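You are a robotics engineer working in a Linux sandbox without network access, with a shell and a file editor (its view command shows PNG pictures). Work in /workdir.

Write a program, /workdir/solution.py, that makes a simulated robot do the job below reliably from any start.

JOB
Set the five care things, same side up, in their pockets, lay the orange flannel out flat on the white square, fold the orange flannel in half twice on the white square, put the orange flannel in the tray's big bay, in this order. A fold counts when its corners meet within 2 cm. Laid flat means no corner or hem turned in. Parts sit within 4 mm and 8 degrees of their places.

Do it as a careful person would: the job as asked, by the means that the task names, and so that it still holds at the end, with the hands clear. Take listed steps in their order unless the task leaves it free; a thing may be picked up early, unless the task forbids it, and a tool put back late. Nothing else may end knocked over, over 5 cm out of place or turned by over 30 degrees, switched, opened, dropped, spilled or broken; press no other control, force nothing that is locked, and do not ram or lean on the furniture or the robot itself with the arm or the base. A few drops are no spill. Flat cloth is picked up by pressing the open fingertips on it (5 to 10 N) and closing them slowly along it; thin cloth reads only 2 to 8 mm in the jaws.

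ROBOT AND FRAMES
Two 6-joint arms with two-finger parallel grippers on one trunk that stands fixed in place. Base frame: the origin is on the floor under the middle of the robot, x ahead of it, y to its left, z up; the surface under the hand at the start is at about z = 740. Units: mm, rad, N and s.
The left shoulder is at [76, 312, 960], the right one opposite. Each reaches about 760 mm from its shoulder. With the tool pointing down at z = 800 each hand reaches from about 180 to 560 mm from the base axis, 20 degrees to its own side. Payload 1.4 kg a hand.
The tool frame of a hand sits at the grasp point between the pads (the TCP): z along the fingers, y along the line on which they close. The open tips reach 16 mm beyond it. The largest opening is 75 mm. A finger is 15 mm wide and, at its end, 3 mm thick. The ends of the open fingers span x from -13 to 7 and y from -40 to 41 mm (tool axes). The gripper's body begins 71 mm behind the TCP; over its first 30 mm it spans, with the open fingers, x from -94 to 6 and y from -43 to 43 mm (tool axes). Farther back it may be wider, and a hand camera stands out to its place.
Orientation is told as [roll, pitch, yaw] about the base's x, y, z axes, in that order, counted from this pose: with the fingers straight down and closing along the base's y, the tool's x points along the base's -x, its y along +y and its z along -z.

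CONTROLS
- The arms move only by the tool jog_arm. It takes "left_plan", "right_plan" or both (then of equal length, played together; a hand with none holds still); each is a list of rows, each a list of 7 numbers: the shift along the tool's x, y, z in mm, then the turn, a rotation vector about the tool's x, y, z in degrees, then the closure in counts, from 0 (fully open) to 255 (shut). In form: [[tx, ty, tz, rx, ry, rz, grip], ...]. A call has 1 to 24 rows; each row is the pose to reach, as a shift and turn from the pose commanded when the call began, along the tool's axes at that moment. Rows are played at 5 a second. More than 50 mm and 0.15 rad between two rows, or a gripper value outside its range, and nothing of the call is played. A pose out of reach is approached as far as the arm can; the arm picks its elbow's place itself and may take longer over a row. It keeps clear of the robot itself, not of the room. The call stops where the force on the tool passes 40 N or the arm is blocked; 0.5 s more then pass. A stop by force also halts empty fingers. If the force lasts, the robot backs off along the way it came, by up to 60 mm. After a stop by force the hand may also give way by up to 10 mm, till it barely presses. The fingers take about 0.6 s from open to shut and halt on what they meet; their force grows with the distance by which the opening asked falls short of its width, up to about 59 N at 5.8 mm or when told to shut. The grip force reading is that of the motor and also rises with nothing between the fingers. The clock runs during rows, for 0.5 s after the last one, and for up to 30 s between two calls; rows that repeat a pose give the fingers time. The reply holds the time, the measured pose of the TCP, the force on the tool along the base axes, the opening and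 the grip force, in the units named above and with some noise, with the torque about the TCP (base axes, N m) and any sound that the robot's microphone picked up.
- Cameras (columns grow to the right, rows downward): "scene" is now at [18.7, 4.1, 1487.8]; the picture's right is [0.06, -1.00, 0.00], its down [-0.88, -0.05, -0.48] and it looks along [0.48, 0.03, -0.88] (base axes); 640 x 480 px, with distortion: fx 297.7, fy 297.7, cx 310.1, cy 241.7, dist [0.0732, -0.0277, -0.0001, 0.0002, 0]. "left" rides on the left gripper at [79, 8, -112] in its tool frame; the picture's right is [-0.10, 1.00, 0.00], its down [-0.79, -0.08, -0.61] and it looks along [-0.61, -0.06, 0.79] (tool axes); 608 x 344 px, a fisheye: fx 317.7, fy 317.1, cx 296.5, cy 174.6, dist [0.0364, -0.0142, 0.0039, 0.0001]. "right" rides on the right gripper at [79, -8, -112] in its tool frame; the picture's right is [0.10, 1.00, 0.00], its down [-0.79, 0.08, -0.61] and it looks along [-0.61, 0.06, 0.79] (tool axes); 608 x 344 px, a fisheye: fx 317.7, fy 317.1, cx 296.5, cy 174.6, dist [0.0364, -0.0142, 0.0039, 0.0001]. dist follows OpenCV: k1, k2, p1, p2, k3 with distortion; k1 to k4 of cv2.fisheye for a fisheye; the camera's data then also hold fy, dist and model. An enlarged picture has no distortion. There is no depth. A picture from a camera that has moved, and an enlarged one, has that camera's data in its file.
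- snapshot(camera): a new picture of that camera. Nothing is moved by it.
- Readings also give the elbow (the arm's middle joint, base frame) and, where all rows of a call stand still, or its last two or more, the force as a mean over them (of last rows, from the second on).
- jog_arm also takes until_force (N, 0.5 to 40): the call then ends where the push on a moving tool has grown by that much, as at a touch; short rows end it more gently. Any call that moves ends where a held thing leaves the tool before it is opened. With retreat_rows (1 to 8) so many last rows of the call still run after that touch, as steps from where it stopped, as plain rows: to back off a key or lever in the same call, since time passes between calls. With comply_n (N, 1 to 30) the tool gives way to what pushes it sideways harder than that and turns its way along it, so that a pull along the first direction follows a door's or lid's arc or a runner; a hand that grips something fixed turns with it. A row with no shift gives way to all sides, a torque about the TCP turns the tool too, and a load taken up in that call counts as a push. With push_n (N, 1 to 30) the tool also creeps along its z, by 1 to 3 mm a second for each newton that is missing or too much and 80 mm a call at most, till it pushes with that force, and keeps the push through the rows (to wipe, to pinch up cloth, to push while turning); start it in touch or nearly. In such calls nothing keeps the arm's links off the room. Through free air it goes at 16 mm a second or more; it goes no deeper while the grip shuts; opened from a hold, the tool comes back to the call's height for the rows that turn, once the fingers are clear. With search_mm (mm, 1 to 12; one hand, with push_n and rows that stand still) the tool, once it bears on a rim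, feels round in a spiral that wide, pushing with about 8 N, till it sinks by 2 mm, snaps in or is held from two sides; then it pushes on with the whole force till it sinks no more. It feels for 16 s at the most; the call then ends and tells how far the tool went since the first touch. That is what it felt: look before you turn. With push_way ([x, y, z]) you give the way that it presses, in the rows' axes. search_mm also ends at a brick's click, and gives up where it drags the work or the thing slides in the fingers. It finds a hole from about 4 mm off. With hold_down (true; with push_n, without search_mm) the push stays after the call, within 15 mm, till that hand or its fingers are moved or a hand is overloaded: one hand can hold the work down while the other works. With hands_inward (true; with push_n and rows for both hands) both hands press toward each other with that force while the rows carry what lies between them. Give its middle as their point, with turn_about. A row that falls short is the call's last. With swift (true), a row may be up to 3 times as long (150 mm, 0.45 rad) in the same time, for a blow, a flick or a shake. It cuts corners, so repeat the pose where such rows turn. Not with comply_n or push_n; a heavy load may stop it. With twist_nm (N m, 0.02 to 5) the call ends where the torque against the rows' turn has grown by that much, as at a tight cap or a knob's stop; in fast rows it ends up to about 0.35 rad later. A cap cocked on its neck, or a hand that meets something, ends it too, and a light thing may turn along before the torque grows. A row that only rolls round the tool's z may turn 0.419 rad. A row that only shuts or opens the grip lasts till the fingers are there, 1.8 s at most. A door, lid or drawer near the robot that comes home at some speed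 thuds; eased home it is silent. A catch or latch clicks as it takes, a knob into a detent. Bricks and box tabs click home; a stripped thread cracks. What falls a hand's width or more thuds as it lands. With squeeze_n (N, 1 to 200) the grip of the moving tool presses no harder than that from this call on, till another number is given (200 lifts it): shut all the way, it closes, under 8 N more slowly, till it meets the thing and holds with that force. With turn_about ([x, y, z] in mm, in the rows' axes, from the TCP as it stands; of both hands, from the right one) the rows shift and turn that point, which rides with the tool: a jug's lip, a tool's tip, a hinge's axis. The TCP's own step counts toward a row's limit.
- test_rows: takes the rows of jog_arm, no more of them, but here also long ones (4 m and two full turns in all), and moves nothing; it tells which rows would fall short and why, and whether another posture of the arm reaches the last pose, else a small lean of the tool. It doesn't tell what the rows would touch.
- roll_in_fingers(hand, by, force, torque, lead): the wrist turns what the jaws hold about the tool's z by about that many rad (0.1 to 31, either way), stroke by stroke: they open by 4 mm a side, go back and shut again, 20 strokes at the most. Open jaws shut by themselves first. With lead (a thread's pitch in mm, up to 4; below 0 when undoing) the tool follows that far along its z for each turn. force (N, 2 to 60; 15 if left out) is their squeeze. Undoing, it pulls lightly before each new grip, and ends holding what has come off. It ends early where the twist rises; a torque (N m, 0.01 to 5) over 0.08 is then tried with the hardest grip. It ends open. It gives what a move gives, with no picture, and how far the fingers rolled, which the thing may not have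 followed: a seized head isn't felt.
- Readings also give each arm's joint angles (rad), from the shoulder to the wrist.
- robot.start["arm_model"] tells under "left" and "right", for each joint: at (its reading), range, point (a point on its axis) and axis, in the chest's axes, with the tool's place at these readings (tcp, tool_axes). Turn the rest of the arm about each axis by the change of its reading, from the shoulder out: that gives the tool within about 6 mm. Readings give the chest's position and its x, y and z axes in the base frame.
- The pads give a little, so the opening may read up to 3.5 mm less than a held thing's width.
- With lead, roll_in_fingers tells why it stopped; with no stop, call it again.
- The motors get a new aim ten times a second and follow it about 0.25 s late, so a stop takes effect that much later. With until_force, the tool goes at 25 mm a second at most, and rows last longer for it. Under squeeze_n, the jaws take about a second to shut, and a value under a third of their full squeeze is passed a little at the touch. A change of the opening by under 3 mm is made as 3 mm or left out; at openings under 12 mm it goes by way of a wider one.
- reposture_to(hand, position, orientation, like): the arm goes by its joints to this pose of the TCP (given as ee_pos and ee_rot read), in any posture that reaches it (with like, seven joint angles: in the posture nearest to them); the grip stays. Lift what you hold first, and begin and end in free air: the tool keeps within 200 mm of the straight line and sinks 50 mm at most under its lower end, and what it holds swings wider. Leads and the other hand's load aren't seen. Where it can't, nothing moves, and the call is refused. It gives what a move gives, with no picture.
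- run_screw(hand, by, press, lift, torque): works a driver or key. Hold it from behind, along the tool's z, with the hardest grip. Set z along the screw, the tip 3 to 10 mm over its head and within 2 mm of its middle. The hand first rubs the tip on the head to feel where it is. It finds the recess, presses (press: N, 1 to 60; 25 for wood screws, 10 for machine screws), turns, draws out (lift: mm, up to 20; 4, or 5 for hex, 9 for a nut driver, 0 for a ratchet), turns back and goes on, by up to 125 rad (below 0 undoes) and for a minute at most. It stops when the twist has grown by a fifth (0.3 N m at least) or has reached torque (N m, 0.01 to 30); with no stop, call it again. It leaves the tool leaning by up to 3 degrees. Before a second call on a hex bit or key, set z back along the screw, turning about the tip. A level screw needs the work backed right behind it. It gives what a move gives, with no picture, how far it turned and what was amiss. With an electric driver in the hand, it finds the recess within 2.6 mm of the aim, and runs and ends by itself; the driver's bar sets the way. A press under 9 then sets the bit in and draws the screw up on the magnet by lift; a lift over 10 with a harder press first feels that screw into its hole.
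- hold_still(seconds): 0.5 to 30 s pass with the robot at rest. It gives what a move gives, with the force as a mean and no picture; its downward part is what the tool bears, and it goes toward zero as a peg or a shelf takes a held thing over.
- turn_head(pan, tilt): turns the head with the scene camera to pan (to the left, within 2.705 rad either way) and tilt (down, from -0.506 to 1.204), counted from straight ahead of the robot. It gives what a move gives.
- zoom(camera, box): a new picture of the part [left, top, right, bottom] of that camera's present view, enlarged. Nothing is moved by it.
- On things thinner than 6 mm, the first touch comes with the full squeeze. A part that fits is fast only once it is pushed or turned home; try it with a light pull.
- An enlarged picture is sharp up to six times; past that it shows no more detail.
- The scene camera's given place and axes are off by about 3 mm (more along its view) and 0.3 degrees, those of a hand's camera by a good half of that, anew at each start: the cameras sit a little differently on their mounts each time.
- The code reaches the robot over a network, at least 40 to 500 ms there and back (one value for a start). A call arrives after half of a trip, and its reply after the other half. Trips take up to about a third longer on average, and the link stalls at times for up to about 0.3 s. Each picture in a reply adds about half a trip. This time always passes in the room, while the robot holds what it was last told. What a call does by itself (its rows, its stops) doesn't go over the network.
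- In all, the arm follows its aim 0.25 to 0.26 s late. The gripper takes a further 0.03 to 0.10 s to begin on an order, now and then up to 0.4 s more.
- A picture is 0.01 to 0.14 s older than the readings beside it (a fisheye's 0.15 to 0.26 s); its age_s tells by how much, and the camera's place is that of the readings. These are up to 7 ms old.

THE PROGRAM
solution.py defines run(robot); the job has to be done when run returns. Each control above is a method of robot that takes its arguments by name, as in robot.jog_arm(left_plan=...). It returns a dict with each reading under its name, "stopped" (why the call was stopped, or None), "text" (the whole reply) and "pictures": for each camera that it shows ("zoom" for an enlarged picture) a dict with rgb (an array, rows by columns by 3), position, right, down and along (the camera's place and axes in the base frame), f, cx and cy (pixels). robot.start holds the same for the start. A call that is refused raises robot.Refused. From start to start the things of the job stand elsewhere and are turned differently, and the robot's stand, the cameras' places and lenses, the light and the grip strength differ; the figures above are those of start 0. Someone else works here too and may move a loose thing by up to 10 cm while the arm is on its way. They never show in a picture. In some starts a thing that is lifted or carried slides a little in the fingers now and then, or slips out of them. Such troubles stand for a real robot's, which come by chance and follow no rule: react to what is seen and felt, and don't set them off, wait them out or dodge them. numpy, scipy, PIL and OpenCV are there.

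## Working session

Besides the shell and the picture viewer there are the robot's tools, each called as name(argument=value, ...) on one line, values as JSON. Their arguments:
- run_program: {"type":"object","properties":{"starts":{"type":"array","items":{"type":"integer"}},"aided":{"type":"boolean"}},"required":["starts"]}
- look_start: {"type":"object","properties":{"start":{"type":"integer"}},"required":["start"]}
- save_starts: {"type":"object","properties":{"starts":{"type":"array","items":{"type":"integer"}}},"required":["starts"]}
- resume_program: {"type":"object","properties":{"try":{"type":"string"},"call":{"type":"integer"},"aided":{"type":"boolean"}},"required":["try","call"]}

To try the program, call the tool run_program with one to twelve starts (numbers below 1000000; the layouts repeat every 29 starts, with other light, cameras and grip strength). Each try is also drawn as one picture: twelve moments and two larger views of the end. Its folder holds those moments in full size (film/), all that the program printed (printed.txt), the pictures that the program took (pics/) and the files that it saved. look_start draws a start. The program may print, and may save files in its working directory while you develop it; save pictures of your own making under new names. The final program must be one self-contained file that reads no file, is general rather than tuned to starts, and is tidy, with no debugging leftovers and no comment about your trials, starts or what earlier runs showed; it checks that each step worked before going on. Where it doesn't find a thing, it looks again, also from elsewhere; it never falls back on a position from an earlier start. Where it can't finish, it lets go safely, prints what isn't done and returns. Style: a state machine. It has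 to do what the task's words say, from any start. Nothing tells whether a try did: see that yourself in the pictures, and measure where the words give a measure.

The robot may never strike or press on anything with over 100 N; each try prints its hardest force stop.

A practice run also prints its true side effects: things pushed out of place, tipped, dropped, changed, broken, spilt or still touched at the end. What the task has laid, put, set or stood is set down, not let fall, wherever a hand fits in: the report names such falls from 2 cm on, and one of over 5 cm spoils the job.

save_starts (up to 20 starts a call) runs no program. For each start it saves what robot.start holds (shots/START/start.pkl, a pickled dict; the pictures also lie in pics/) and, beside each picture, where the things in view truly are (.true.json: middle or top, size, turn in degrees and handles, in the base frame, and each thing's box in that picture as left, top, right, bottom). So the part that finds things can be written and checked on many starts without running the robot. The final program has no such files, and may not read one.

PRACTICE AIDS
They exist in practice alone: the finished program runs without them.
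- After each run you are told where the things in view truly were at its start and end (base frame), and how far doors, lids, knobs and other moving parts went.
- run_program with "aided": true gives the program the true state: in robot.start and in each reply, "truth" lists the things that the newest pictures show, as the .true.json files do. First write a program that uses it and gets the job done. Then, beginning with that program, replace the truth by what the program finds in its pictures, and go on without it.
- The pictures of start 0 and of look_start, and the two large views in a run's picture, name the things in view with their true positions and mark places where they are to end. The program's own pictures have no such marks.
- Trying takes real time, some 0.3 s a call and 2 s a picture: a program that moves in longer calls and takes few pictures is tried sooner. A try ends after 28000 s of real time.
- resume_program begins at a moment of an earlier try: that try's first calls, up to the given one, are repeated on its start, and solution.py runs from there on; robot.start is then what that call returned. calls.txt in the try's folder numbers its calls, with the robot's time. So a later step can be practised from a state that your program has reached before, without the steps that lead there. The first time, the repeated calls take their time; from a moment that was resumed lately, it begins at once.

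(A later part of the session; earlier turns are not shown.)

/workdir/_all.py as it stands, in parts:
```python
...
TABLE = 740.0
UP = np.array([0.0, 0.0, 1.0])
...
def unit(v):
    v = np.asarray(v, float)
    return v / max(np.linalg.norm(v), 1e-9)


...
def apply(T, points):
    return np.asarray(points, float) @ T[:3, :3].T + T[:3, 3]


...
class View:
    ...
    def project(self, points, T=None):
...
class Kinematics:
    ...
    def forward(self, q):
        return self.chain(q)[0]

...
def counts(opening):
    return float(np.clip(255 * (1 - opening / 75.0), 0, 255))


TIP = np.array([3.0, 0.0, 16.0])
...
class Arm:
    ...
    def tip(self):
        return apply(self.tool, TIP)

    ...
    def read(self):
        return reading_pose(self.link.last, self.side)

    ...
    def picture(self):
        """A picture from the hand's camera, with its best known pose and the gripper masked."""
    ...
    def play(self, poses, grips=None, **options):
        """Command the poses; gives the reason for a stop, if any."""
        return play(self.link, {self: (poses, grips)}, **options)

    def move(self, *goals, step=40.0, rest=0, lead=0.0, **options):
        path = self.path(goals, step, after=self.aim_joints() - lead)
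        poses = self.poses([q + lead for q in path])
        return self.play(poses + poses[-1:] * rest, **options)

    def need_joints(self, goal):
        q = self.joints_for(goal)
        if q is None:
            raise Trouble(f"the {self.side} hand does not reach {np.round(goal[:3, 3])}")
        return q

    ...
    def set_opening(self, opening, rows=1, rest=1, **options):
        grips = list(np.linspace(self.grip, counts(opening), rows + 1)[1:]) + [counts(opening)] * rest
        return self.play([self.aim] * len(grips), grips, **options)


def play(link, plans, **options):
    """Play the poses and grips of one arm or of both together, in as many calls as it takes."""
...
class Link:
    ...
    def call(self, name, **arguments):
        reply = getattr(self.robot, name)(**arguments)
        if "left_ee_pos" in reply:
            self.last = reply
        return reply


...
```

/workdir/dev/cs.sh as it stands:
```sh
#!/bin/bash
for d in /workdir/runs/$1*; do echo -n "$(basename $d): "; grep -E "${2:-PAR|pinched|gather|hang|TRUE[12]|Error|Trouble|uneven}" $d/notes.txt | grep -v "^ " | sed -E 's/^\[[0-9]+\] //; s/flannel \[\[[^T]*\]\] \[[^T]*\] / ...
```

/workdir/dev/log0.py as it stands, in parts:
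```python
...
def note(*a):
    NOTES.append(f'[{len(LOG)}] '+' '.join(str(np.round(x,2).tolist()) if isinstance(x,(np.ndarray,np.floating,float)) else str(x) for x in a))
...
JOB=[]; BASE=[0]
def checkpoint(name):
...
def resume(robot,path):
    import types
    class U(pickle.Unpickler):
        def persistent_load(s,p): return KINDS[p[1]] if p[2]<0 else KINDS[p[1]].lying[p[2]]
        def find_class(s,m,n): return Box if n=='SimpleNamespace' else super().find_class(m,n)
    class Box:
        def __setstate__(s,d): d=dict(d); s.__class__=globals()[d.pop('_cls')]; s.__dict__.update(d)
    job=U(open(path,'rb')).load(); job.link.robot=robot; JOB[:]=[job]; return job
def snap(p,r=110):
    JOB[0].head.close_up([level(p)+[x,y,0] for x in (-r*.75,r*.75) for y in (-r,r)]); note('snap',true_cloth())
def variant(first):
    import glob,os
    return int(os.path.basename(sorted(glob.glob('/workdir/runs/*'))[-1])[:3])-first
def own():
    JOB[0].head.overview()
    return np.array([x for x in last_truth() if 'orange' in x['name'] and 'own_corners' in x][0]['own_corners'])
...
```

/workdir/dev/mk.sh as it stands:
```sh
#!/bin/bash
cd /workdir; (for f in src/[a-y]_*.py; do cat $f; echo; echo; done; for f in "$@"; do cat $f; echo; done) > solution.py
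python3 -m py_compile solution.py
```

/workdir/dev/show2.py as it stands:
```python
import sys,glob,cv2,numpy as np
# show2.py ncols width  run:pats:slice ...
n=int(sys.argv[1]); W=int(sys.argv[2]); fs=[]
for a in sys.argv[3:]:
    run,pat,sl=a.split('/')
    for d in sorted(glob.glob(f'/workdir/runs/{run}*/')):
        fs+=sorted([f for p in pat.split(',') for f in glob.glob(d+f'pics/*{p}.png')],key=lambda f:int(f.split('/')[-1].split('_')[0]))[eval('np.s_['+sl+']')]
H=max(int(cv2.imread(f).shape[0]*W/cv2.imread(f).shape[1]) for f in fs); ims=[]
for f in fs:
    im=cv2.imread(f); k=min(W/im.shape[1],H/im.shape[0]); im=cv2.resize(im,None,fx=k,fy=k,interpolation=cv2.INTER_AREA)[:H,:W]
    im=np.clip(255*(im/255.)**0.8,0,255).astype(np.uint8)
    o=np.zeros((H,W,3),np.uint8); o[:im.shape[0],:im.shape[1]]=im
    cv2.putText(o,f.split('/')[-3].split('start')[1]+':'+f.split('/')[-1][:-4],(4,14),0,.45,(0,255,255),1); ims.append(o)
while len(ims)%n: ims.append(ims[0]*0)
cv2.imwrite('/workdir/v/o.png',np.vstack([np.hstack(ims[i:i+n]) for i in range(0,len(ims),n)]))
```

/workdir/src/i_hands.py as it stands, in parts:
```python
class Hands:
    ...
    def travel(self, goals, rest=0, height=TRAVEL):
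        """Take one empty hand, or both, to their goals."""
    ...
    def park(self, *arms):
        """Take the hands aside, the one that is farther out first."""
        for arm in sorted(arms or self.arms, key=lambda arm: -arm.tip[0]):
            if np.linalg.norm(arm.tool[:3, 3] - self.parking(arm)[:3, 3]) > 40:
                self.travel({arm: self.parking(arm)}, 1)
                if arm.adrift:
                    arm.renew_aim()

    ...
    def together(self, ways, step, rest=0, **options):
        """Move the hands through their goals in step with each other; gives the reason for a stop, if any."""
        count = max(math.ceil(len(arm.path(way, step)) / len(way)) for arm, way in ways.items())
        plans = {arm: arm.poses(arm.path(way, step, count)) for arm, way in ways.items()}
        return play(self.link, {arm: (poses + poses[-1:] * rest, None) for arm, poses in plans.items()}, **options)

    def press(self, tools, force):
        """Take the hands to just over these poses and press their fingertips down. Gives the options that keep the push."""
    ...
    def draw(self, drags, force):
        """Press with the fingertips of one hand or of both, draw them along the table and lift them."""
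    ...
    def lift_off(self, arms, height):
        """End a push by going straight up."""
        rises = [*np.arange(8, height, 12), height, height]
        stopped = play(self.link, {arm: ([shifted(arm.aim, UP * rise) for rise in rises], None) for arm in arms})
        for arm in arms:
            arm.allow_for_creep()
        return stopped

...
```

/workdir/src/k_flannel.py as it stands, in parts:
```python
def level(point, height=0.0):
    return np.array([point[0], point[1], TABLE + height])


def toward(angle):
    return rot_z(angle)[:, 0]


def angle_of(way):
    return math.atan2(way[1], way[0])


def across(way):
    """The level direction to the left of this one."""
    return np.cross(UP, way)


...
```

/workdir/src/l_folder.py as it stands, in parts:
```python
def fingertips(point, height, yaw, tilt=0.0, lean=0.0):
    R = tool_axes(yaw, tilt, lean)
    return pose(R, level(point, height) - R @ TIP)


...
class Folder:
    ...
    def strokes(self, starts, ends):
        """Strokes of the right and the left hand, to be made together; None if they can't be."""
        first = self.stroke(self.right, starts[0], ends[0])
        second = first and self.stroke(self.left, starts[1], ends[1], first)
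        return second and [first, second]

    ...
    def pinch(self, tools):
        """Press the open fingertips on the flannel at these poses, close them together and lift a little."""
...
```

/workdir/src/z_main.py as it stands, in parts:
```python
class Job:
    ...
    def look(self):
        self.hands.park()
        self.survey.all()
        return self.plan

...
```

```bash
cd /workdir && dev/cs.sh 06[45]; python3 dev/show2.py 3 420 063_start14/zoom/-1: 064_start14/zoom/-1: 065_start14/zoom/-1:
```

```text
064_start14: PAR 70 -35|fl 177 TRUE1 gaps [0,-5] [-3,-4]|pinched 3.7|gather [23,23,23,23]|hang [-114,-110,-91,-102] 3.4|fl 128 TRUE2 max 23 rel [-11,-12] [-16,-16] [-6,-9]|
065_start14: PAR 70 -50|fl 177 TRUE1 gaps [0,-5] [-3,-4]|pinched 3.7|gather [22,26,41,29]|hang [-112,-100,-68,-107] 3.4|fl 130 TRUE2 max 57 rel [-25,30] [-47,-23] [-1,7]|
```

View /workdir/v/o.png

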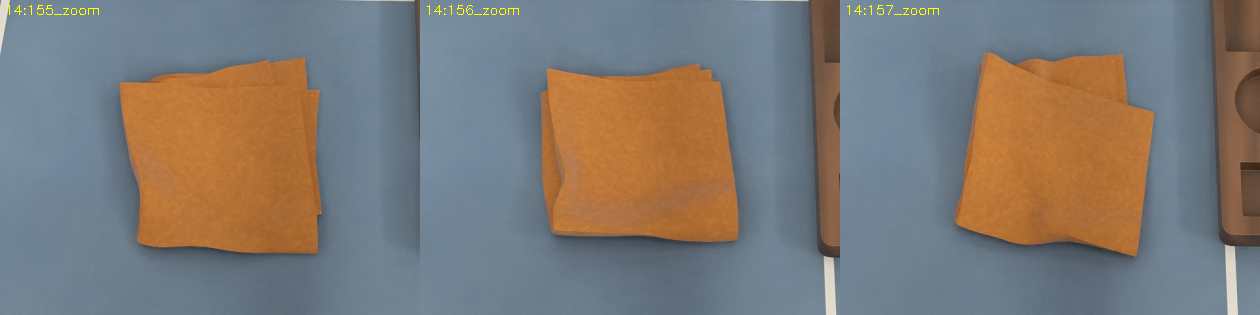

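```bash
cd /workdir && cat > dev/c2.py <<'E'
def side_shot(arm,p,r=45):
    v=arm.picture() if not hasattr(arm,'_v') else arm._v; arm._v=v; u=v.project(p[None])[0]
    JOB[0].link.call('zoom',camera=arm.side,box=[int(u[0]-r*4/3),int(u[1]-r),int(u[0]+r*4/3),int(u[1]+r)])
@guarded
def run(robot):
    j=resume(robot,'/workdir/runs/062_start14/ck_f1.pkl'); f=j.folder; L,R=f.left,f.right; H=f.hands
    C=f.look().corners; m=C.mean(0)
    L.grip=counts(75); o=H.press({L:fingertips(m,0,0)},4); z=L.tip[2]-TABLE
    H.together({L:[fingertips(m,z,a) for a in (-.4,-.8,-1.2,-1.57)]},10,3,**o); H.lift_off([L],50); H.park()
    C=f.look().corners; checkpoint('turned'); note(own().round())
    p=(C[0]+C[1])/2; p=p+unit(C.mean(0)-p)*15; yaw=angle_of(C[1]-C[0])-math.pi/2
    H.travel({R:fingertips(p+[0,-130,0],50,math.pi/2,0.75)},4)
    L.grip=counts(70); H.press({L:fingertips(p,0,yaw)},10); b=own(); q=level(p,20)
    for op in (50,30,12,0):
        st=L.set_opening(op,5,2,squeeze_n=200); side_shot(R,q); note('gather',op,L.opening,st and 'STOP',(own()-b)[:,0].round())
    H.lift_off([L],25); side_shot(R,q+UP*15); note('gather',L.opening,(own()-b)[:,0].round())
    H.lift_off([L],25); side_shot(R,q+UP*30); note('gather',L.opening,(own()-b)[:,0].round())
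E
dev/mk.sh dev/log0.py src/z_main.py dev/c2.py
```

```text
(no output)
```

resume_program(try="062_start14", call=104, aided=true)

```text
start 14: the program ran to its end; ended at 274 s after 17 calls; force stops 0; side effects: flannel is still touched; picture: runs/066_start14/film.png
truly, at the start (base frame, mm): wooden care tray middle [465.0, -184.0, 751.0], turned 180.0 degrees; small wax tin middle [496.0, 286.0, 753.0], turned 173.0 degrees; crepe eraser middle [540.0, -567.0, 754.0], turned -115.0 degrees; small wax tin middle [405.0, -391.0, 753.0], turned 5.0 degrees; cream jar middle [384.0, 425.0, 764.0], turned -116.0 degrees; welt brush middle [524.0, 384.0, 758.0], turned 103.0 degrees; orange flannel middle [491.0, 85.0, 749.0], its own corners [[398.0, -1.0, 741.0], [533.0, -70.0, 743.0], [588.0, 172.0, 741.0], [446.0, 236.0, 741.0]], 57% lying open; white square top [347.0, 80.0, 740.0], turned -90.0 degrees; tray's big bay top [531.0, -184.0, 745.0], turned 180.0 degrees
truly, at the end (base frame, mm): wooden care tray middle [465.0, -184.0, 751.0], turned 180.0 degrees; small wax tin middle [496.0, 286.0, 753.0], turned 173.0 degrees; small wax tin middle [405.0, -391.0, 753.0], turned 5.0 degrees; cream jar middle [384.0, 425.0, 764.0], turned -116.0 degrees; welt brush middle [524.0, 384.0, 758.0], turned 103.0 degrees; orange flannel middle [379.0, 97.0, 742.0], its own corners [[261.0, 21.0, 741.0], [256.0, 20.0, 743.0], [510.0, 58.0, 743.0], [514.0, 58.0, 741.0]], 53% lying open; white square top [347.0, 80.0, 740.0], turned -90.0 degrees
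EXC
```

```bash
cd /workdir && dev/cs.sh 066 "fl|gather|Error|Trouble|checkp"; python3 dev/show2.py 4 380 066_start14/zoom/-7:
```

```text
066_start14: fl 177 TRUE1 gaps [0,-5] [-3,-4]|fl 179 TRUE1 gaps [-5,-1] [-4,0]|checkpoint turned 11|<run_path>.Trouble: a row fell short|
```

View /workdir/v/o.png

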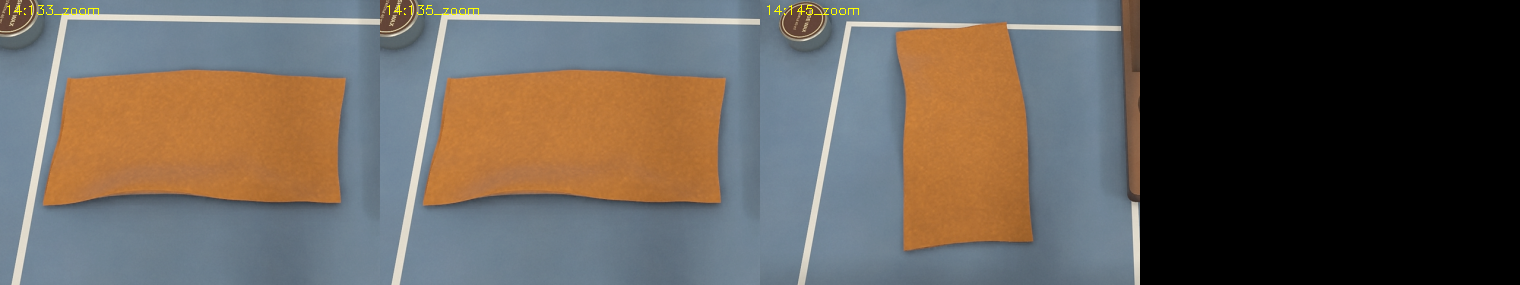

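```bash
cd /workdir && python3 - <<'E'
s=open('dev/c2.py').read()
i=s.index('@guarded')
s=s[:i]+'''@guarded
def run(robot):
    j=resume(robot,'/workdir/runs/066_start14/ck_turned.pkl'); f=j.folder; L,R=f.left,f.right; H=f.hands
    C=f.look().corners
    p=(C[0]+C[1])/2; p=p+unit(C.mean(0)-p)*15; yaw=angle_of(C[1]-C[0])-math.pi/2
    H.travel({R:fingertips(p+[0,-190,0],45,math.pi/2,0.85)},4)
    L.grip=counts(70); H.press({L:fingertips(p,0,yaw)},10); b=own(); q=level(p,20)
    for op in (50,30,12,0):
        st=L.set_opening(op,5,2,squeeze_n=200); side_shot(R,q,34); note('gather',op,L.opening,st and 'STOP',(own()-b)[:,0].round())
    H.lift_off([L],25); side_shot(R,q+UP*15,34); note('gather',L.opening,(own()-b)[:,0].round())
    H.lift_off([L],25); side_shot(R,q+UP*30,34); note('gather',L.opening,(own()-b)[:,0].round())
'''
open('dev/c2.py','w').write(s)
E
dev/mk.sh dev/log0.py src/z_main.py dev/c2.py; sed -n '113,117p' runs/066_start14/calls.txt | cut -c1-80
```

```text
113 257.7 s reposture_to
114 257.9 s snapshot
115 258.2 s zoom
116 258.5 s snapshot
117 264.1 s jog_arm
```

resume_program(try="066_start14", call=115, aided=true)

```text
start 14: the program ran to its end; ended at 291 s after 27 calls; force stops 0; side effects: flannel is still touched; picture: runs/067_start14/film.png
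truly, at the start (base frame, mm): wooden care tray middle [465.0, -184.0, 751.0], turned 180.0 degrees; small wax tin middle [496.0, 286.0, 753.0], turned 173.0 degrees; crepe eraser middle [540.0, -567.0, 754.0], turned -115.0 degrees; small wax tin middle [405.0, -391.0, 753.0], turned 5.0 degrees; cream jar middle [384.0, 425.0, 764.0], turned -116.0 degrees; welt brush middle [524.0, 384.0, 758.0], turned 103.0 degrees; orange flannel middle [491.0, 85.0, 749.0], its own corners [[398.0, -1.0, 741.0], [533.0, -70.0, 743.0], [588.0, 172.0, 741.0], [446.0, 236.0, 741.0]], 57% lying open; white square top [347.0, 80.0, 740.0], turned -90.0 degrees; tray's big bay top [531.0, -184.0, 745.0], turned 180.0 degrees
truly, at the end (base frame, mm): wooden care tray middle [465.0, -184.0, 751.0], turned 180.0 degrees; small wax tin middle [496.0, 286.0, 753.0], turned 173.0 degrees; small wax tin middle [405.0, -391.0, 753.0], turned 5.0 degrees; cream jar middle [384.0, 425.0, 764.0], turned -116.0 degrees; welt brush middle [524.0, 384.0, 758.0], turned 103.0 degrees; orange flannel middle [381.0, 91.0, 759.0], its own corners [[301.0, 11.0, 741.0], [323.0, 6.0, 743.0], [458.0, 30.0, 742.0], [472.0, 36.0, 741.0]], 40% lying open; white square top [347.0, 80.0, 740.0], turned -90.0 degrees; tray's big bay top [531.0, -184.0, 745.0], turned 180.0 degrees
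```

```bash
cd /workdir && dev/cs.sh 067 "fl|gather|Error|Trouble|checkp"; python3 dev/show2.py 3 450 067_start14/zoom/-6:
```

```text
067_start14: fl 179 TRUE1 gaps [-5,-1] [-4,0]|gather 50 49.0 None [13,14,-9,-9]|gather 30 29.2 None [26,29,-20,-21]|gather 12 25.8 STOP [27,30,-22,-21]|gather 0 3.7 None [28,45,-32,-23]|gather 3.7 [26,50,-37,-27]|gather 3.7 [40,67,-52,-42]|
```

View /workdir/v/o.png

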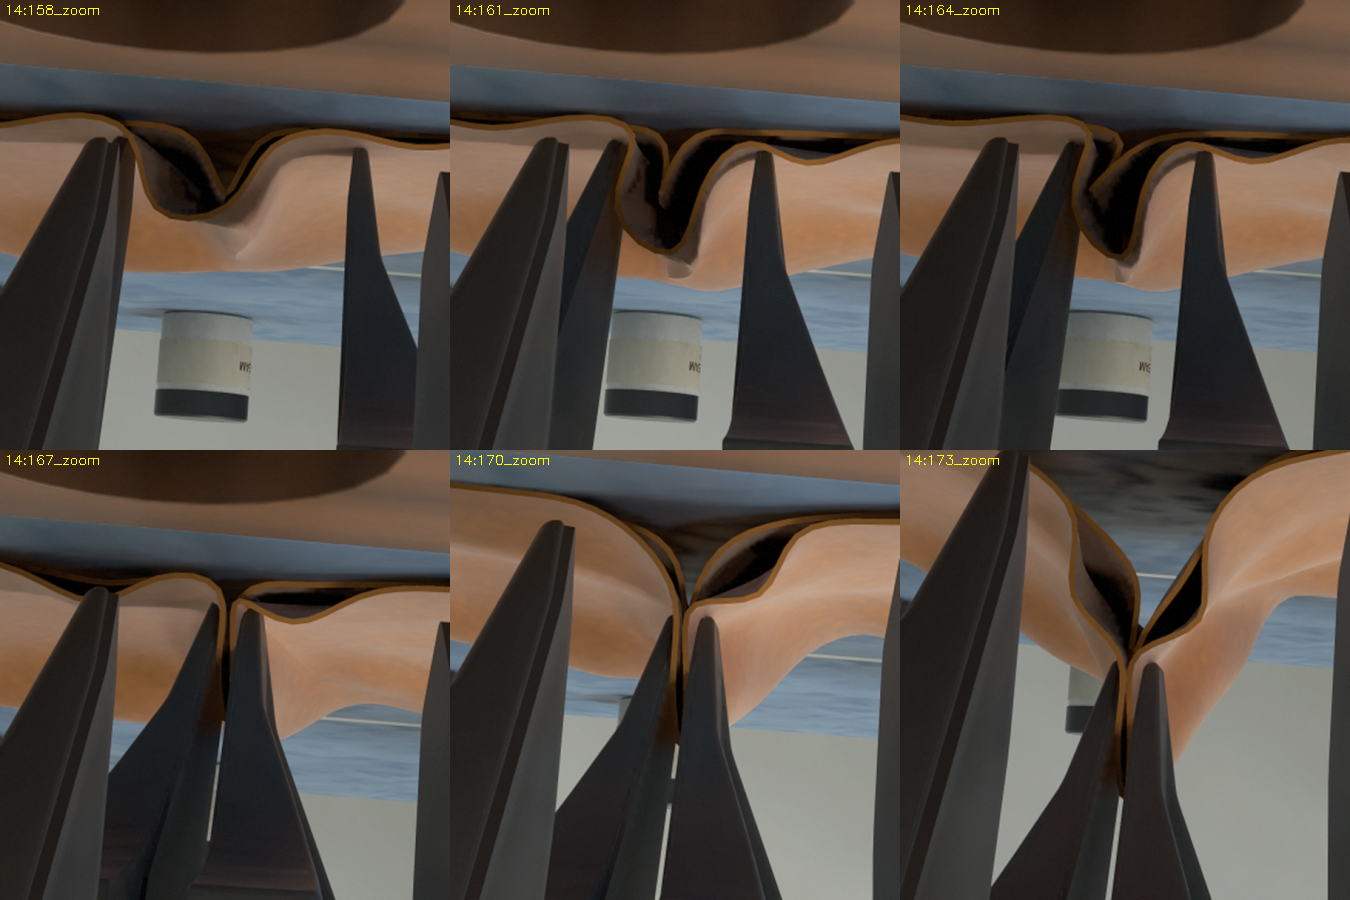

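```bash
cd /workdir && grep -n "def " dev/zip_folder.py dev/classic_folder.py; sed -n '/def work_jaws/,$p' dev/zip_folder.py | cut -c1-170 | head -120; sed -n 535,560p dev/logger.py | cut -c1-220
```

```text
dev/zip_folder.py:1:def fingertips(point, height, yaw, tilt=0.0, lean=0.0):
dev/zip_folder.py:6:def scoop(point, height, heading, dip, opening=3.0):
dev/zip_folder.py:12:def hands_apart(one, other):
dev/zip_folder.py:26:    def __init__(self, hands, head):
dev/zip_folder.py:35:    def look(self):
dev/zip_folder.py:43:    def clear(self, arm, tool, opening):
dev/zip_folder.py:48:    def stroke(self, arm, start, end, other=None):
dev/zip_folder.py:61:    def strokes(self, starts, ends):
dev/zip_folder.py:67:    def on_its_place(self, flannel):
dev/zip_folder.py:70:    def draw_to_place(self, flannel):
dev/zip_folder.py:83:    def stretch(self, flannel):
dev/zip_folder.py:96:    def side_corners(self, arm, near, far):
dev/zip_folder.py:105:    def pinch_ridge(self, corners, yaw, tilts):
dev/zip_folder.py:129:    def check_hold(self, *arms):
dev/zip_folder.py:134:    def ridge_end(self, arm, middle, span, yaw, height, tilt, lean=0.0):
dev/zip_folder.py:140:    def move_ridge(self, stations, step, rest):
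dev/zip_folder.py:146:    def fold_once(self, flannel):
dev/zip_folder.py:168:    def work_jaws(self, arm, point, height, heading, dips, opening, rows=5):
dev/zip_folder.py:174:    def hem(self, flannel):
dev/zip_folder.py:183:    def fold_again(self):
dev/zip_folder.py:200:    def turn_page(self):
dev/zip_folder.py:211:        def station(s):
dev/classic_folder.py:1:def fingertips(point, height, yaw, tilt=0.0, lean=0.0):
dev/classic_folder.py:6:def scoop(point, height, heading, dip, opening=3.0):
dev/classic_folder.py:16:    def __init__(self, edge, outward, side, tilt):
dev/classic_folder.py:19:    def tool(self, point, height, lean=0.0, share=1.0):
dev/classic_folder.py:29:    def __init__(self, hands, head):
dev/classic_folder.py:37:    def look(self):
dev/classic_folder.py:45:    def clear(self, arm, tool, opening):
dev/classic_folder.py:50:    def stroke(self, arm, start, end):
dev/classic_folder.py:59:    def on_its_place(self, flannel):
dev/classic_folder.py:62:    def spread(self, flannel):
dev/classic_folder.py:81:    def pinch(self, arm, grip):
dev/classic_folder.py:93:    def check_hold(self, *arms):
dev/classic_folder.py:98:    def carry(self, stations, step, rest):
dev/classic_folder.py:104:    def turn_over(self, grips, ends):
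dev/classic_folder.py:108:        def station(arm, s):
dev/classic_folder.py:119:    def fold_once(self, flannel):
dev/classic_folder.py:134:    def fold_again(self, flannel, back=45):
    def work_jaws(self, arm, point, height, heading, dips, opening, rows=5):
        """Open or shut the jaws, going from one dip to another, while the lower fingertip stays where it is."""
        stages = np.linspace([arm.opening, dips[0]], [opening, dips[1]], rows + 1)[[*range(1, rows + 1), rows, rows]]
        poses = [arm.kin.forward(arm.need_joints(scoop(point, height, heading, dip, max(3.0, gap)))) for gap, dip in stages]
        arm.play(poses, [counts(gap) for gap, _ in stages], squeeze_n=200)

    def hem(self, flannel):
        """The right and the left corner of the doubled flannel's hems."""
        right = flannel.corner(self.crease + self.place[:3, :3] @ [125, -126, 0], self.place[:3, :3] @ [1, -1, 0], 60)
        if right is None:
            raise Trouble("the flannel's first fold has failed")
        first, last, share = flannel.edge(right, right + self.place[:3, 1] * Flannel.SIDE, 25)
        note('hem', right, first, last, share, true_cloth())  #D
        return right, right + unit(last - right) * Flannel.SIDE

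    def fold_again(self):
        """Slide the left hand's lower finger along under the strip's end, clamp it there and turn it over like a page."""
        arm, floor = self.left, self.floor[self.left]
        right, left = self.hem(self.look())
        along, start = unit(right - left), level(arm.tip)
        outward = across(along)
        self.work_jaws(arm, start, floor + 2, angle_of(outward), (self.STEEP, self.STEEP), self.GAPE)
        turn, clamp = start - along * 7 + outward * 5, left + along * 12 - outward * 48
        arm.move(*[scoop(start + (turn - start) * s, floor + 1, angle_of(outward) - s * math.pi / 2,
                         self.STEEP + (self.SHALLOW - self.STEEP) * s, self.GAPE) for s in np.linspace(0.25, 1, 4)], step=16, rest=2)
        arm.move(*[scoop(clamp + along * deeper, floor - 1, angle_of(along), self.SHALLOW, self.GAPE) for deeper in (0, 8)], step=6, rest=2)
        self.work_jaws(arm, clamp + along * 8, floor + 1, angle_of(along), (self.SHALLOW, self.STEEP), 0)
        note('clamp', arm.opening, arm.tip - clamp)  #D
        self.check_hold(arm)
        checkpoint('zip')  #D
        self.turn_page()

    def turn_page(self):
        arm = self.left
        right, left = self.hem(self.look())
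        along, start = unit(right - left), level(arm.tip)
        radius = ((left + right) / 2 - start) @ along
        end, away = start + along * 2 * radius, along * 30 + UP * 22
        heading = angle_of(along)
        last_dip = next((dip for dip in np.radians(np.arange(100, 40, -5))
                         if all(self.clear(arm, shifted(scoop(end, 12, heading, dip), move), 16) for move in (0, away))), self.STEEP)
        note('page', start, radius, (left - start) @ across(along), math.degrees(last_dip))  #D

        def station(s):
            reach = radius - 3 * math.sin(math.pi * s)
            point = start + along * (radius - reach * math.cos(math.pi * s))
            dip = self.STEEP + (last_dip - self.STEEP) * min(1, 1.3 * s)
            return scoop(point, self.floor[arm] + 5 + 6 * s + reach * math.sin(math.pi * s), heading, dip)

        arm.move(*map(station, np.arange(1, 17) / 16), step=14, rest=2)
        self.check_hold(arm)
        note('held', arm.tip - end)  #D
        snap(end)  #D
        arm.set_opening(16, 4, 2)
        arm.move(shifted(arm.tool, away), step=8)
        self.hands.park(arm)
        A.move(pose(T[:3,:3],T[:3,3]+d*30+UP*22),step=8); A.move(pose(T[:3,:3],T[:3,3]+d*20+UP*90)); park(A); C=b.look(); gaps('gaps2',C,d)
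    return C
def hold(a,p,yaw,tilt,lean,F=3):
    a.grip=255; a.move(G(p,60,yaw,tilt,lean)); a.move(G(p,18,yaw,tilt,lean),step=10,rest=2)
    a.play([a.aim]*8,push_n=F,push_way=downway(a),hold_down=True); note('hold',tip(a)-P(p,0),a.force)
def unhold(a):
    T=a.tool; a.move(lowered(T,-25),step=8); a.move(lowered(T,-80)); park(a)
def under(b,edge,h,op=40,dep=42,z=3,depth=25,s=1,rise=0):
    A=b.R; ah=math.atan2(h[1],h[0]); dep=D(dep); A.grip=counts(op)
    A.move(scoop(edge-h*20,60,ah,dep,op,s)); A.move(scoop(edge-h*18,10,ah,dep,op,s),step=10,rest=2)
    A.move(scoop(edge-h*15,z,ah,dep,op,s),step=4,rest=2); note('low',A.force,tip(A))
    for k in (.4,1):
        A.move(scoop(edge+h*depth*k,z+rise*(k<1),ah,dep,op,s),step=4,rest=2); C=b.look(); b.snap(A)
    ps=[A.kin.forward(A.joints_for(scoop(edge+h*depth,z,ah,dep,o,s))) for o in np.linspace(op,5,7)]
    A.play(ps+ps[-1:]*2,[counts(o) for o in np.linspace(op,0,7)]+[255]*2); note('clamp',A.opening); C=b.look(); b.snap(A); gaps('clamped',C,h)
def to_bay(b,bay,head,s=-1,dep=62,lift=135,run=110,inset=38,endz=16,hang=115):
    A=b.R; bay=P(bay,0); z0=A.tool[:3,2]; h0=math.atan2(z0[1],z0[0]); p=P(tip(A),0); h=dirv(head); dep=D(dep)
    A.move(scoop(p+dirv(h0)*5,40,h0,D(48),4,s),scoop(p+dirv(h0)*30,90,h0,D(52),4,s),scoop(p+dirv(h0)*40,lift,h0,D(52),4,s),step=12,rest=2); C=b.look(); gaps('hang',C,dirv(h0)); note('z',C[:,2])
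    q=bay-h*inset
    A.move(scoop(q+h*run,lift+10,head,D(48),4,s),step=20,rest=4); C=b.look(bay); gaps('hang',C,h); note('at',(C-tip(A))@h,C[:,2])
    A.move(*[scoop(q+h*run*(1-k),endz+(hang-endz)*z,head,D(48)+(dep-D(48))*k,4,s) for k,z in ARC],step=10,rest=2); C=b.look(bay); gaps('held',C,h)
    release(b,[A],22); T=A.tool
    A.move(pose(T[:3,:3],T[:3,3]-h*22+UP*24),step=8); A.move(pose(T[:3,:3],T[:3,3]-h*30+UP*90)); park(A); C=b.look(bay); gaps('gaps3',C,h); return C
```

```bash
cd /workdir && python3 - <<'E'
s=open('dev/c2.py').read()
i=s.index('@guarded')
s=s[:i]+'''@guarded
def run(robot):
    j=resume(robot,'/workdir/runs/066_start14/ck_turned.pkl'); f=j.folder; L,R=f.left,f.right; H=f.hands
    C=f.look().corners; u=unit(C[1]-C[0])
    p0=(C[0]+C[1])/2; p0=p0+unit(C.mean(0)-p0)*15; yaw=angle_of(u)-math.pi/2
    for gape,F,dx in [[(40,10,0),(32,10,0),(48,10,0),(40,16,8),(70,18,0),(75,10,0)]][variant(68)]:
        p=p0+u*dx
        H.travel({R:fingertips(p+[0,-190,0],45,math.pi/2,0.85)},4); R.__dict__.pop('_v',0)
        L.grip=counts(gape); f.PINCH_FORCE=F; b=own(); q=level(p,20)
        try: f.pinch({L:fingertips(p,0,yaw)})
        except Trouble as t: note(t)
        side_shot(R,q+UP*15,34); L.move(fingertips(p,135,yaw),step=14,rest=2); note('hang',gape,F,L.opening,(own()-L.tip)[:,2].round())
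        # lay it down open again
        top=level(p)
        L.move(fingertips(p,100,yaw),step=14); H.park(R)
        return
'''
open('dev/c2.py','w').write(s)
E
echo
```

```text
(no output)
```

```bash
cd /workdir && cat > dev/c2.py <<'E'
@guarded
def run(robot):
    j=resume(robot,'/workdir/runs/062_start14/ck_f1.pkl'); f=j.folder; L,R=f.left,f.right; H=f.hands
    for gape,F,dy,off in [(40,10,0,48),(32,10,0,48),(48,10,0,48),(40,10,8,48),(40,16,4,48),(70,18,0,48),(75,10,0,48),(40,10,0,0),(48,10,4,0)]:
        C=f.look().corners; u=unit(C[2]+C[3]-C[0]-C[1]); yaw=angle_of(u)-math.pi/2
        p=C.mean(0)+toward(yaw)*(off-6*(off>0))+u*dy
        L.grip=counts(gape); f.PINCH_FORCE=F; b=own()
        try: f.pinch({L:fingertips(p,0,yaw)})
        except Trouble as t: note(t)
        L.move(fingertips(p,55,yaw),step=10,rest=2); note('hang',gape,F,dy,off,L.opening,((own()-b)@u*[1,1,-1,-1]).round())
        L.move(fingertips(p,8,yaw),step=10,rest=2); L.set_opening(30,4,2); L.move(fingertips(p,70,yaw),step=12); H.park()
        C=f.look().corners; e=np.array([C[:2].mean(0)+u*16,C[2:].mean(0)-u*16]); w=u*(252-(C[2]+C[3]-C[0]-C[1])@u/2+25)/2
        H.draw(f.strokes(e,e+[-w,w]),4); H.park()
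E
dev/mk.sh dev/log0.py src/z_main.py dev/c2.py
```

```text
(no output)
```

resume_program(try="062_start14", call=104, aided=true)

```text
start 14: the program ran to its end; ended at 389 s after 70 calls; force stops 0; side effects: none; picture: runs/068_start14/film.png
truly, at the start (base frame, mm): wooden care tray middle [465.0, -184.0, 751.0], turned 180.0 degrees; small wax tin middle [496.0, 286.0, 753.0], turned 173.0 degrees; crepe eraser middle [540.0, -567.0, 754.0], turned -115.0 degrees; small wax tin middle [405.0, -391.0, 753.0], turned 5.0 degrees; cream jar middle [384.0, 425.0, 764.0], turned -116.0 degrees; welt brush middle [524.0, 384.0, 758.0], turned 103.0 degrees; orange flannel middle [491.0, 85.0, 749.0], its own corners [[398.0, -1.0, 741.0], [533.0, -70.0, 743.0], [588.0, 172.0, 741.0], [446.0, 236.0, 741.0]], 57% lying open; white square top [347.0, 80.0, 740.0], turned -90.0 degrees; tray's big bay top [531.0, -184.0, 745.0], turned 180.0 degrees
truly, at the end (base frame, mm): wooden care tray middle [465.0, -184.0, 751.0], turned 180.0 degrees; small wax tin middle [496.0, 286.0, 753.0], turned 173.0 degrees; crepe eraser middle [540.0, -567.0, 754.0], turned -115.0 degrees; small wax tin middle [405.0, -391.0, 753.0], turned 5.0 degrees; cream jar middle [384.0, 425.0, 764.0], turned -116.0 degrees; welt brush middle [524.0, 384.0, 758.0], turned 103.0 degrees; orange flannel middle [405.0, 87.0, 751.0], its own corners [[479.0, -2.0, 742.0], [491.0, 77.0, 741.0], [473.0, 127.0, 744.0], [473.0, 146.0, 741.0]], 39% lying open; white square top [347.0, 80.0, 740.0], turned -90.0 degrees; tray's big bay top [531.0, -184.0, 745.0], turned 180.0 degrees
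EXC
```

```bash
cd /workdir && dev/cs.sh 068 "hang|TRUE1|STOP|stopped|Error|Trouble|not in" | sed 's/TRUE1 gaps//g; s/|hang/\nhang/g'
```

```text
068_start14: fl 177  [0,-5] [-3,-4]|pinched 19.7 STOP
hang 40 10 0 48 2.0 [6,60,56,6]|fl 162  [24,50] [23,-53]|fl 172  [25,33] [23,-54]
hang 32 10 0 48 3.1 [6,49,51,4]
hang 48 10 0 48 2.4 [45,68,7,56]|TypeError: 'NoneType' object is not iterable|
```

```bash
cd /workdir && grep -ln "rail" dev/*.py src/*.py; grep -n -A14 "def .*rail" dev/logger.py | cut -c1-230 | head -40; grep -l "rail" runs/*/notes.txt | head; sed -n '/def hand_points/,/^$/p' src/g_plan.py; sed -n '/def tool_axes/,/^$/p' src/b_kin.py
```

```text
src/l_folder.py
runs/062_start13/notes.txt
runs/062_start14/notes.txt
runs/062_start15/notes.txt
runs/062_start16/notes.txt
runs/062_start4/notes.txt
def hand_points(opening):
    finger = FINGER_SKIN + [0, opening / 2, 0]
    return np.vstack([finger, finger * [1, -1, 1], HAND_BODY])

def tool_axes(yaw, tilt=0.0, lean=0.0):
    """Fingers down, turned by yaw, then pointed forward by tilt and to the left by lean."""
    return rot_z(yaw) @ rot([lean, 0, 0]) @ rot([0, -tilt, 0]) @ TOOL_DOWN
```

```bash
cd /workdir && cat > dev/c2.py <<'E'
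def scoop(point, height, heading, dip, opening, side):
    middle = toward(heading) * math.sin(dip) * opening / 2
    return fingertips(point + middle, height + math.cos(dip) * opening / 2, heading + side * math.pi / 2, 0, side * (dip - math.pi / 2))
def lower_tip(arm):
    T=arm.tool; c=[apply(T,TIP+[0,s*arm.opening/2,0]) for s in (1,-1)]; return min(c,key=lambda p:p[2])
def jaws(arm,p,z,hd,dip,op,rows=5):
    st=np.linspace(arm.opening,op,rows+1)[[*range(1,rows+1),rows,rows]]
    return ([arm.kin.forward(arm.need_joints(scoop(p,z,hd,dip,max(3.,g),arm.sign))) for g in st],[counts(g) for g in st])
@guarded
def run(robot):
    j=resume(robot,'/workdir/runs/066_start14/ck_turned.pkl'); f=j.folder; L,R=f.left,f.right; H=f.hands
    C=f.look().corners; u=unit(C[1]+C[2]-C[0]-C[3]); v=across(u); OFF=9; DIP=math.radians(42); OP=26
    eR=C[:2].mean(0)+u*OFF; eL=C[2:].mean(0)+u*OFF; hL=angle_of(-v); hR=angle_of(v); m=C.mean(0)
    R.grip=255; o=H.press({R:scoop(eR+v*25,0,hR,DIP,0,-1)},3); R.play([R.aim]*2,hold_down=True,**o)
    L.grip=counts(OP); o=H.press({L:scoop(eL+v*14,0,hL,DIP,OP,1)},2); zL=lower_tip(L)[2]-TABLE; note('floor',zL)
    L.move(scoop(eL-v*22,zL,hL,DIP,OP,1),step=4,rest=2,**o); snap(m,100); note('in',lower_tip(L)-eL)
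    p=level(lower_tip(L)); st=play(H.link,{L:jaws(L,p,zL+1,hL,DIP,0)},squeeze_n=200); note('clamp',L.opening,st)
    H.lift_off([R],20); R.grip=counts(OP); R.move(scoop(eR-v*25,25,hR,DIP,OP,-1),step=15)
    L.move(scoop(p,25,hL,DIP*.8,3,1),scoop(p,55,hL,.2,3,1),step=10,rest=3); snap(m,100); R.picture()
    checkpoint('tent')
E
dev/mk.sh dev/log0.py src/z_main.py dev/c2.py
```

```text
(no output)
```

resume_program(try="066_start14", call=115, aided=true)

```text
start 14: the program ran to its end; ended at 289 s after 16 calls; force stops 0; side effects: flannel is still touched; picture: runs/069_start14/film.png
truly, at the start (base frame, mm): wooden care tray middle [465.0, -184.0, 751.0], turned 180.0 degrees; small wax tin middle [496.0, 286.0, 753.0], turned 173.0 degrees; crepe eraser middle [540.0, -567.0, 754.0], turned -115.0 degrees; small wax tin middle [405.0, -391.0, 753.0], turned 5.0 degrees; cream jar middle [384.0, 425.0, 764.0], turned -116.0 degrees; welt brush middle [524.0, 384.0, 758.0], turned 103.0 degrees; orange flannel middle [491.0, 85.0, 749.0], its own corners [[398.0, -1.0, 741.0], [533.0, -70.0, 743.0], [588.0, 172.0, 741.0], [446.0, 236.0, 741.0]], 57% lying open; white square top [347.0, 80.0, 740.0], turned -90.0 degrees; tray's big bay top [531.0, -184.0, 745.0], turned 180.0 degrees
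truly, at the end (base frame, mm): wooden care tray middle [465.0, -184.0, 751.0], turned 180.0 degrees; small wax tin middle [496.0, 286.0, 753.0], turned 173.0 degrees; crepe eraser middle [540.0, -567.0, 754.0], turned -115.0 degrees; cream jar middle [384.0, 425.0, 764.0], turned -116.0 degrees; welt brush middle [524.0, 384.0, 758.0], turned 103.0 degrees; orange flannel middle [379.0, 108.0, 756.0], its own corners [[263.0, 39.0, 741.0], [262.0, 40.0, 743.0], [501.0, 79.0, 743.0], [508.0, 78.0, 741.0]], 46% lying open; white square top [347.0, 80.0, 740.0], turned -90.0 degrees; tray's big bay top [531.0, -184.0, 745.0], turned 180.0 degrees
```

```bash
cd /workdir && dev/cs.sh 069 "pressed|floor|in |clamp|snap|Error|Trouble|checkp"; python3 dev/show2.py 3 500 069_start14/zoom,right/-3:
```

```text
069_start14: pressed None (array([-1.27928286, 2.13435929, 3.56341655]),array([-0.98,-1.29, 3.23]))|pressed None (array([-1.50209497, 0.93242418,-3.09787603]),array([-0.4 , 0.21, 1.4 ]))|floor -2.95|snap TRUE1 gaps [-6,-1] [-4,0]|in [1.86,-21.51,-2.57]|clamp 2.4|snap TRUE1 gaps [-1,1] [-7,1]|checkpoint tent 16|
```

View /workdir/v/o.png

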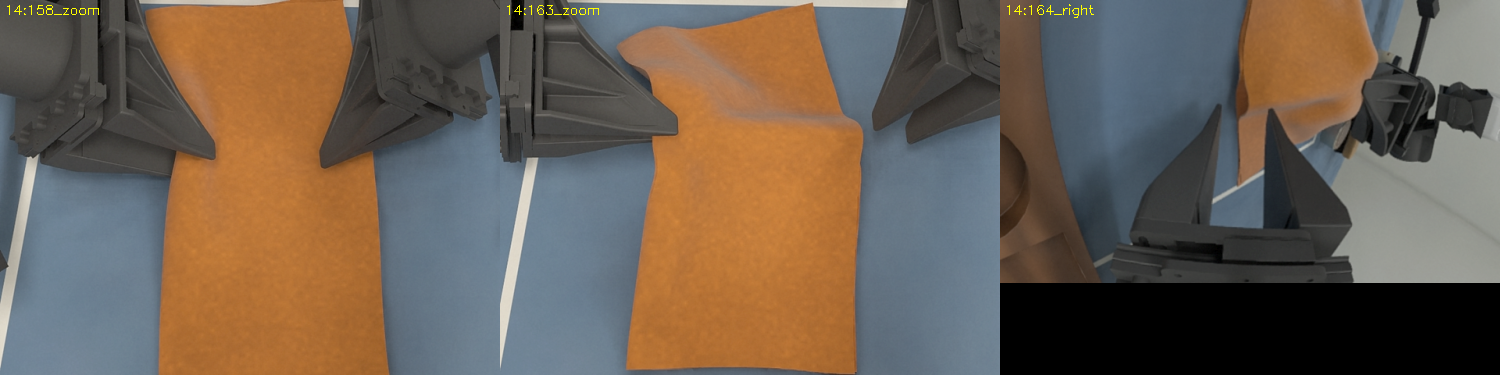

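```bash
cd /workdir && python3 - <<'E'
s=open('dev/c2.py').read()
i=s.index("    R.grip=255; o=H.press")
s=s[:i]+'''    L.grip=255; o=H.press({L:scoop(eR+v*75,0,hL,DIP,0,1)},3); L.play([L.aim]*2,hold_down=True,**o)
    R.grip=counts(OP); o=H.press({R:scoop(eR-v*14,0,hR,DIP,OP,-1)},2); zR=lower_tip(R)[2]-TABLE; note('floor',zR)
    for d in (8,24):
        R.move(scoop(eR+v*d,zR,hR,DIP,OP,-1),step=4,rest=2,**o); R.picture(); note('in',lower_tip(R)-eR)
    snap(m,60)
    pR=level(lower_tip(R)); st=play(H.link,{R:jaws(R,pR,zR+1,hR,DIP,0)},squeeze_n=200); note('clamp',R.opening,st)
    H.lift_off([L],20); L.grip=counts(OP); o=H.press({L:scoop(eL+v*14,0,hL,DIP,OP,1)},2); zL=lower_tip(L)[2]-TABLE; note('floor',zL)
    L.move(scoop(eL-v*24,zL,hL,DIP,OP,1),step=4,rest=2,**o)
    pL=level(lower_tip(L)); st=play(H.link,{L:jaws(L,pL,zL+1,hL,DIP,0)},squeeze_n=200); note('clamp',L.opening,st); snap(m,100)
    checkpoint('both')
'''
open('dev/c2.py','w').write(s)
E
dev/mk.sh dev/log0.py src/z_main.py dev/c2.py
```

```text
(no output)
```

resume_program(try="066_start14", call=115, aided=true)

```text
start 14: the program ran to its end; ended at 295 s after 20 calls; force stops 1, the hardest at 40 N; side effects: flannel is still touched; picture: runs/070_start14/film.png
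truly, at the start (base frame, mm): wooden care tray middle [465.0, -184.0, 751.0], turned 180.0 degrees; small wax tin middle [496.0, 286.0, 753.0], turned 173.0 degrees; crepe eraser middle [540.0, -567.0, 754.0], turned -115.0 degrees; small wax tin middle [405.0, -391.0, 753.0], turned 5.0 degrees; cream jar middle [384.0, 425.0, 764.0], turned -116.0 degrees; welt brush middle [524.0, 384.0, 758.0], turned 103.0 degrees; orange flannel middle [491.0, 85.0, 749.0], its own corners [[398.0, -1.0, 741.0], [533.0, -70.0, 743.0], [588.0, 172.0, 741.0], [446.0, 236.0, 741.0]], 57% lying open; white square top [347.0, 80.0, 740.0], turned -90.0 degrees; tray's big bay top [531.0, -184.0, 745.0], turned 180.0 degrees
truly, at the end (base frame, mm): wooden care tray middle [465.0, -184.0, 751.0], turned 180.0 degrees; small wax tin middle [496.0, 286.0, 753.0], turned 173.0 degrees; crepe eraser middle [540.0, -567.0, 754.0], turned -115.0 degrees; cream jar middle [384.0, 425.0, 764.0], turned -116.0 degrees; welt brush middle [524.0, 384.0, 758.0], turned 103.0 degrees; orange flannel middle [378.0, 98.0, 745.0], its own corners [[264.0, 19.0, 741.0], [261.0, 18.0, 743.0], [501.0, 52.0, 741.0], [503.0, 54.0, 741.0]], 48% lying open; white square top [347.0, 80.0, 740.0], turned -90.0 degrees
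```

```bash
cd /workdir && dev/cs.sh 070 "floor|in |clamp|snap|Error|Trouble|checkp"; python3 dev/show2.py 4 400 070_start14/zoom,right/-4:
```

```text
070_start14: floor 1.77|in [-2.87,7.5,2.06]|in [-3.67,21.97,2.57]|snap TRUE1 gaps [-2,0] [-4,0]|clamp 2.0|floor -2.55|clamp 0.0|snap TRUE1 gaps [-3,-1] [-2,-2]|checkpoint both 20|
```

View /workdir/v/o.png

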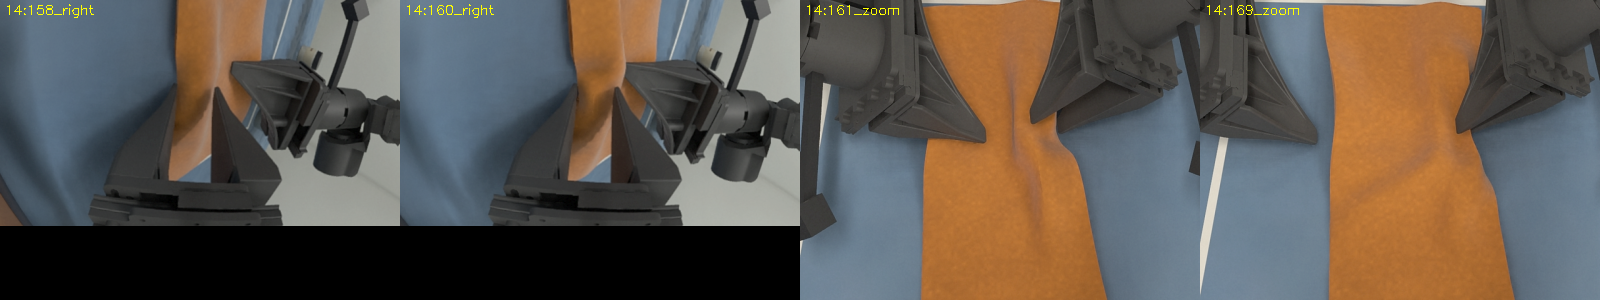

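```bash
cd /workdir && python3 - <<'E'
s=open('dev/c2.py').read()
i=s.index("    L.grip=255; o=H.press")
s=s[:i].replace("radians(42)","radians(34)").replace("OFF=9","OFF=0").replace("OP=26","OP=22")+'''    R.grip=counts(OP); o=H.press({R:scoop(eR-v*16,0,hR,DIP,OP,-1)},2); zR=lower_tip(R)[2]-TABLE; note('floor',zR)
    L.grip=counts(62); H.press({L:fingertips(eR+v*42,0,hL,.8)},6); L.set_opening(50,4,2); R.picture(); snap(eR,50)
    for d in (8,24):
        st=R.move(scoop(eR+v*d,zR,hR,DIP,OP,-1),step=4,rest=2,**o); note('in',lower_tip(R)-eR,st,R.force)
    R.picture(); snap(eR,50)
    pR=level(lower_tip(R)); st=play(H.link,{R:jaws(R,pR,zR+1,hR,DIP,0)},squeeze_n=200); note('clamp',R.opening,st)
    H.lift_off([L],20); L.grip=counts(OP); o=H.press({L:scoop(eL+v*14,0,hL,DIP,OP,1)},2); zL=lower_tip(L)[2]-TABLE; note('floor',zL)
    st=L.move(scoop(eL-v*28,zL,hL,DIP,OP,1),step=4,rest=2,**o); note('in',lower_tip(L)-eL,st,L.force)
    pL=level(lower_tip(L)); st=play(H.link,{L:jaws(L,pL,zL+1,hL,DIP,0)},squeeze_n=200); note('clamp',L.opening,st); snap(m,100)
    checkpoint('both')
'''
open('dev/c2.py','w').write(s)
E
dev/mk.sh dev/log0.py src/z_main.py dev/c2.py
```

```text
(no output)
```

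resume_program(try="066_start14", call=115, aided=true)

```text
start 14: the program ran to its end; ended at 304 s after 23 calls; force stops 0; side effects: flannel is still touched; picture: runs/071_start14/film.png
truly, at the start (base frame, mm): wooden care tray middle [465.0, -184.0, 751.0], turned 180.0 degrees; small wax tin middle [496.0, 286.0, 753.0], turned 173.0 degrees; crepe eraser middle [540.0, -567.0, 754.0], turned -115.0 degrees; small wax tin middle [405.0, -391.0, 753.0], turned 5.0 degrees; cream jar middle [384.0, 425.0, 764.0], turned -116.0 degrees; welt brush middle [524.0, 384.0, 758.0], turned 103.0 degrees; orange flannel middle [491.0, 85.0, 749.0], its own corners [[398.0, -1.0, 741.0], [533.0, -70.0, 743.0], [588.0, 172.0, 741.0], [446.0, 236.0, 741.0]], 57% lying open; white square top [347.0, 80.0, 740.0], turned -90.0 degrees; tray's big bay top [531.0, -184.0, 745.0], turned 180.0 degrees
truly, at the end (base frame, mm): wooden care tray middle [465.0, -184.0, 751.0], turned 180.0 degrees; small wax tin middle [496.0, 286.0, 753.0], turned 173.0 degrees; crepe eraser middle [540.0, -567.0, 754.0], turned -115.0 degrees; cream jar middle [384.0, 425.0, 764.0], turned -116.0 degrees; welt brush middle [524.0, 384.0, 758.0], turned 103.0 degrees; orange flannel middle [381.0, 91.0, 744.0], its own corners [[271.0, 14.0, 743.0], [266.0, 13.0, 744.0], [500.0, 44.0, 743.0], [502.0, 43.0, 741.0]], 48% lying open; white square top [347.0, 80.0, 740.0], turned -90.0 degrees
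```

```bash
cd /workdir && dev/cs.sh 071 "floor|in |clamp|snap|Error|Trouble|checkp"; python3 dev/show2.py 3 450 071_start14/zoom,right/-5:
```

```text
071_start14: floor 1.64|snap TRUE1 gaps [-5,-1] [-4,0]|in [-1.69,6.35,1.91] None [-1.16,-3.62,3.39]|in [-3.41,22.27,2.65] None [-0.6,-3.83,3.32]|snap TRUE1 gaps [-5,-1] [-4,0]|clamp 10.2|floor -2.82|in [3.27,-27.67,-1.88] None [0.43,8.37,5.65]|clamp 4.4 STOP|snap TRUE1 gaps [-5,-1] [-2,1]|checkpoint both 23|
```

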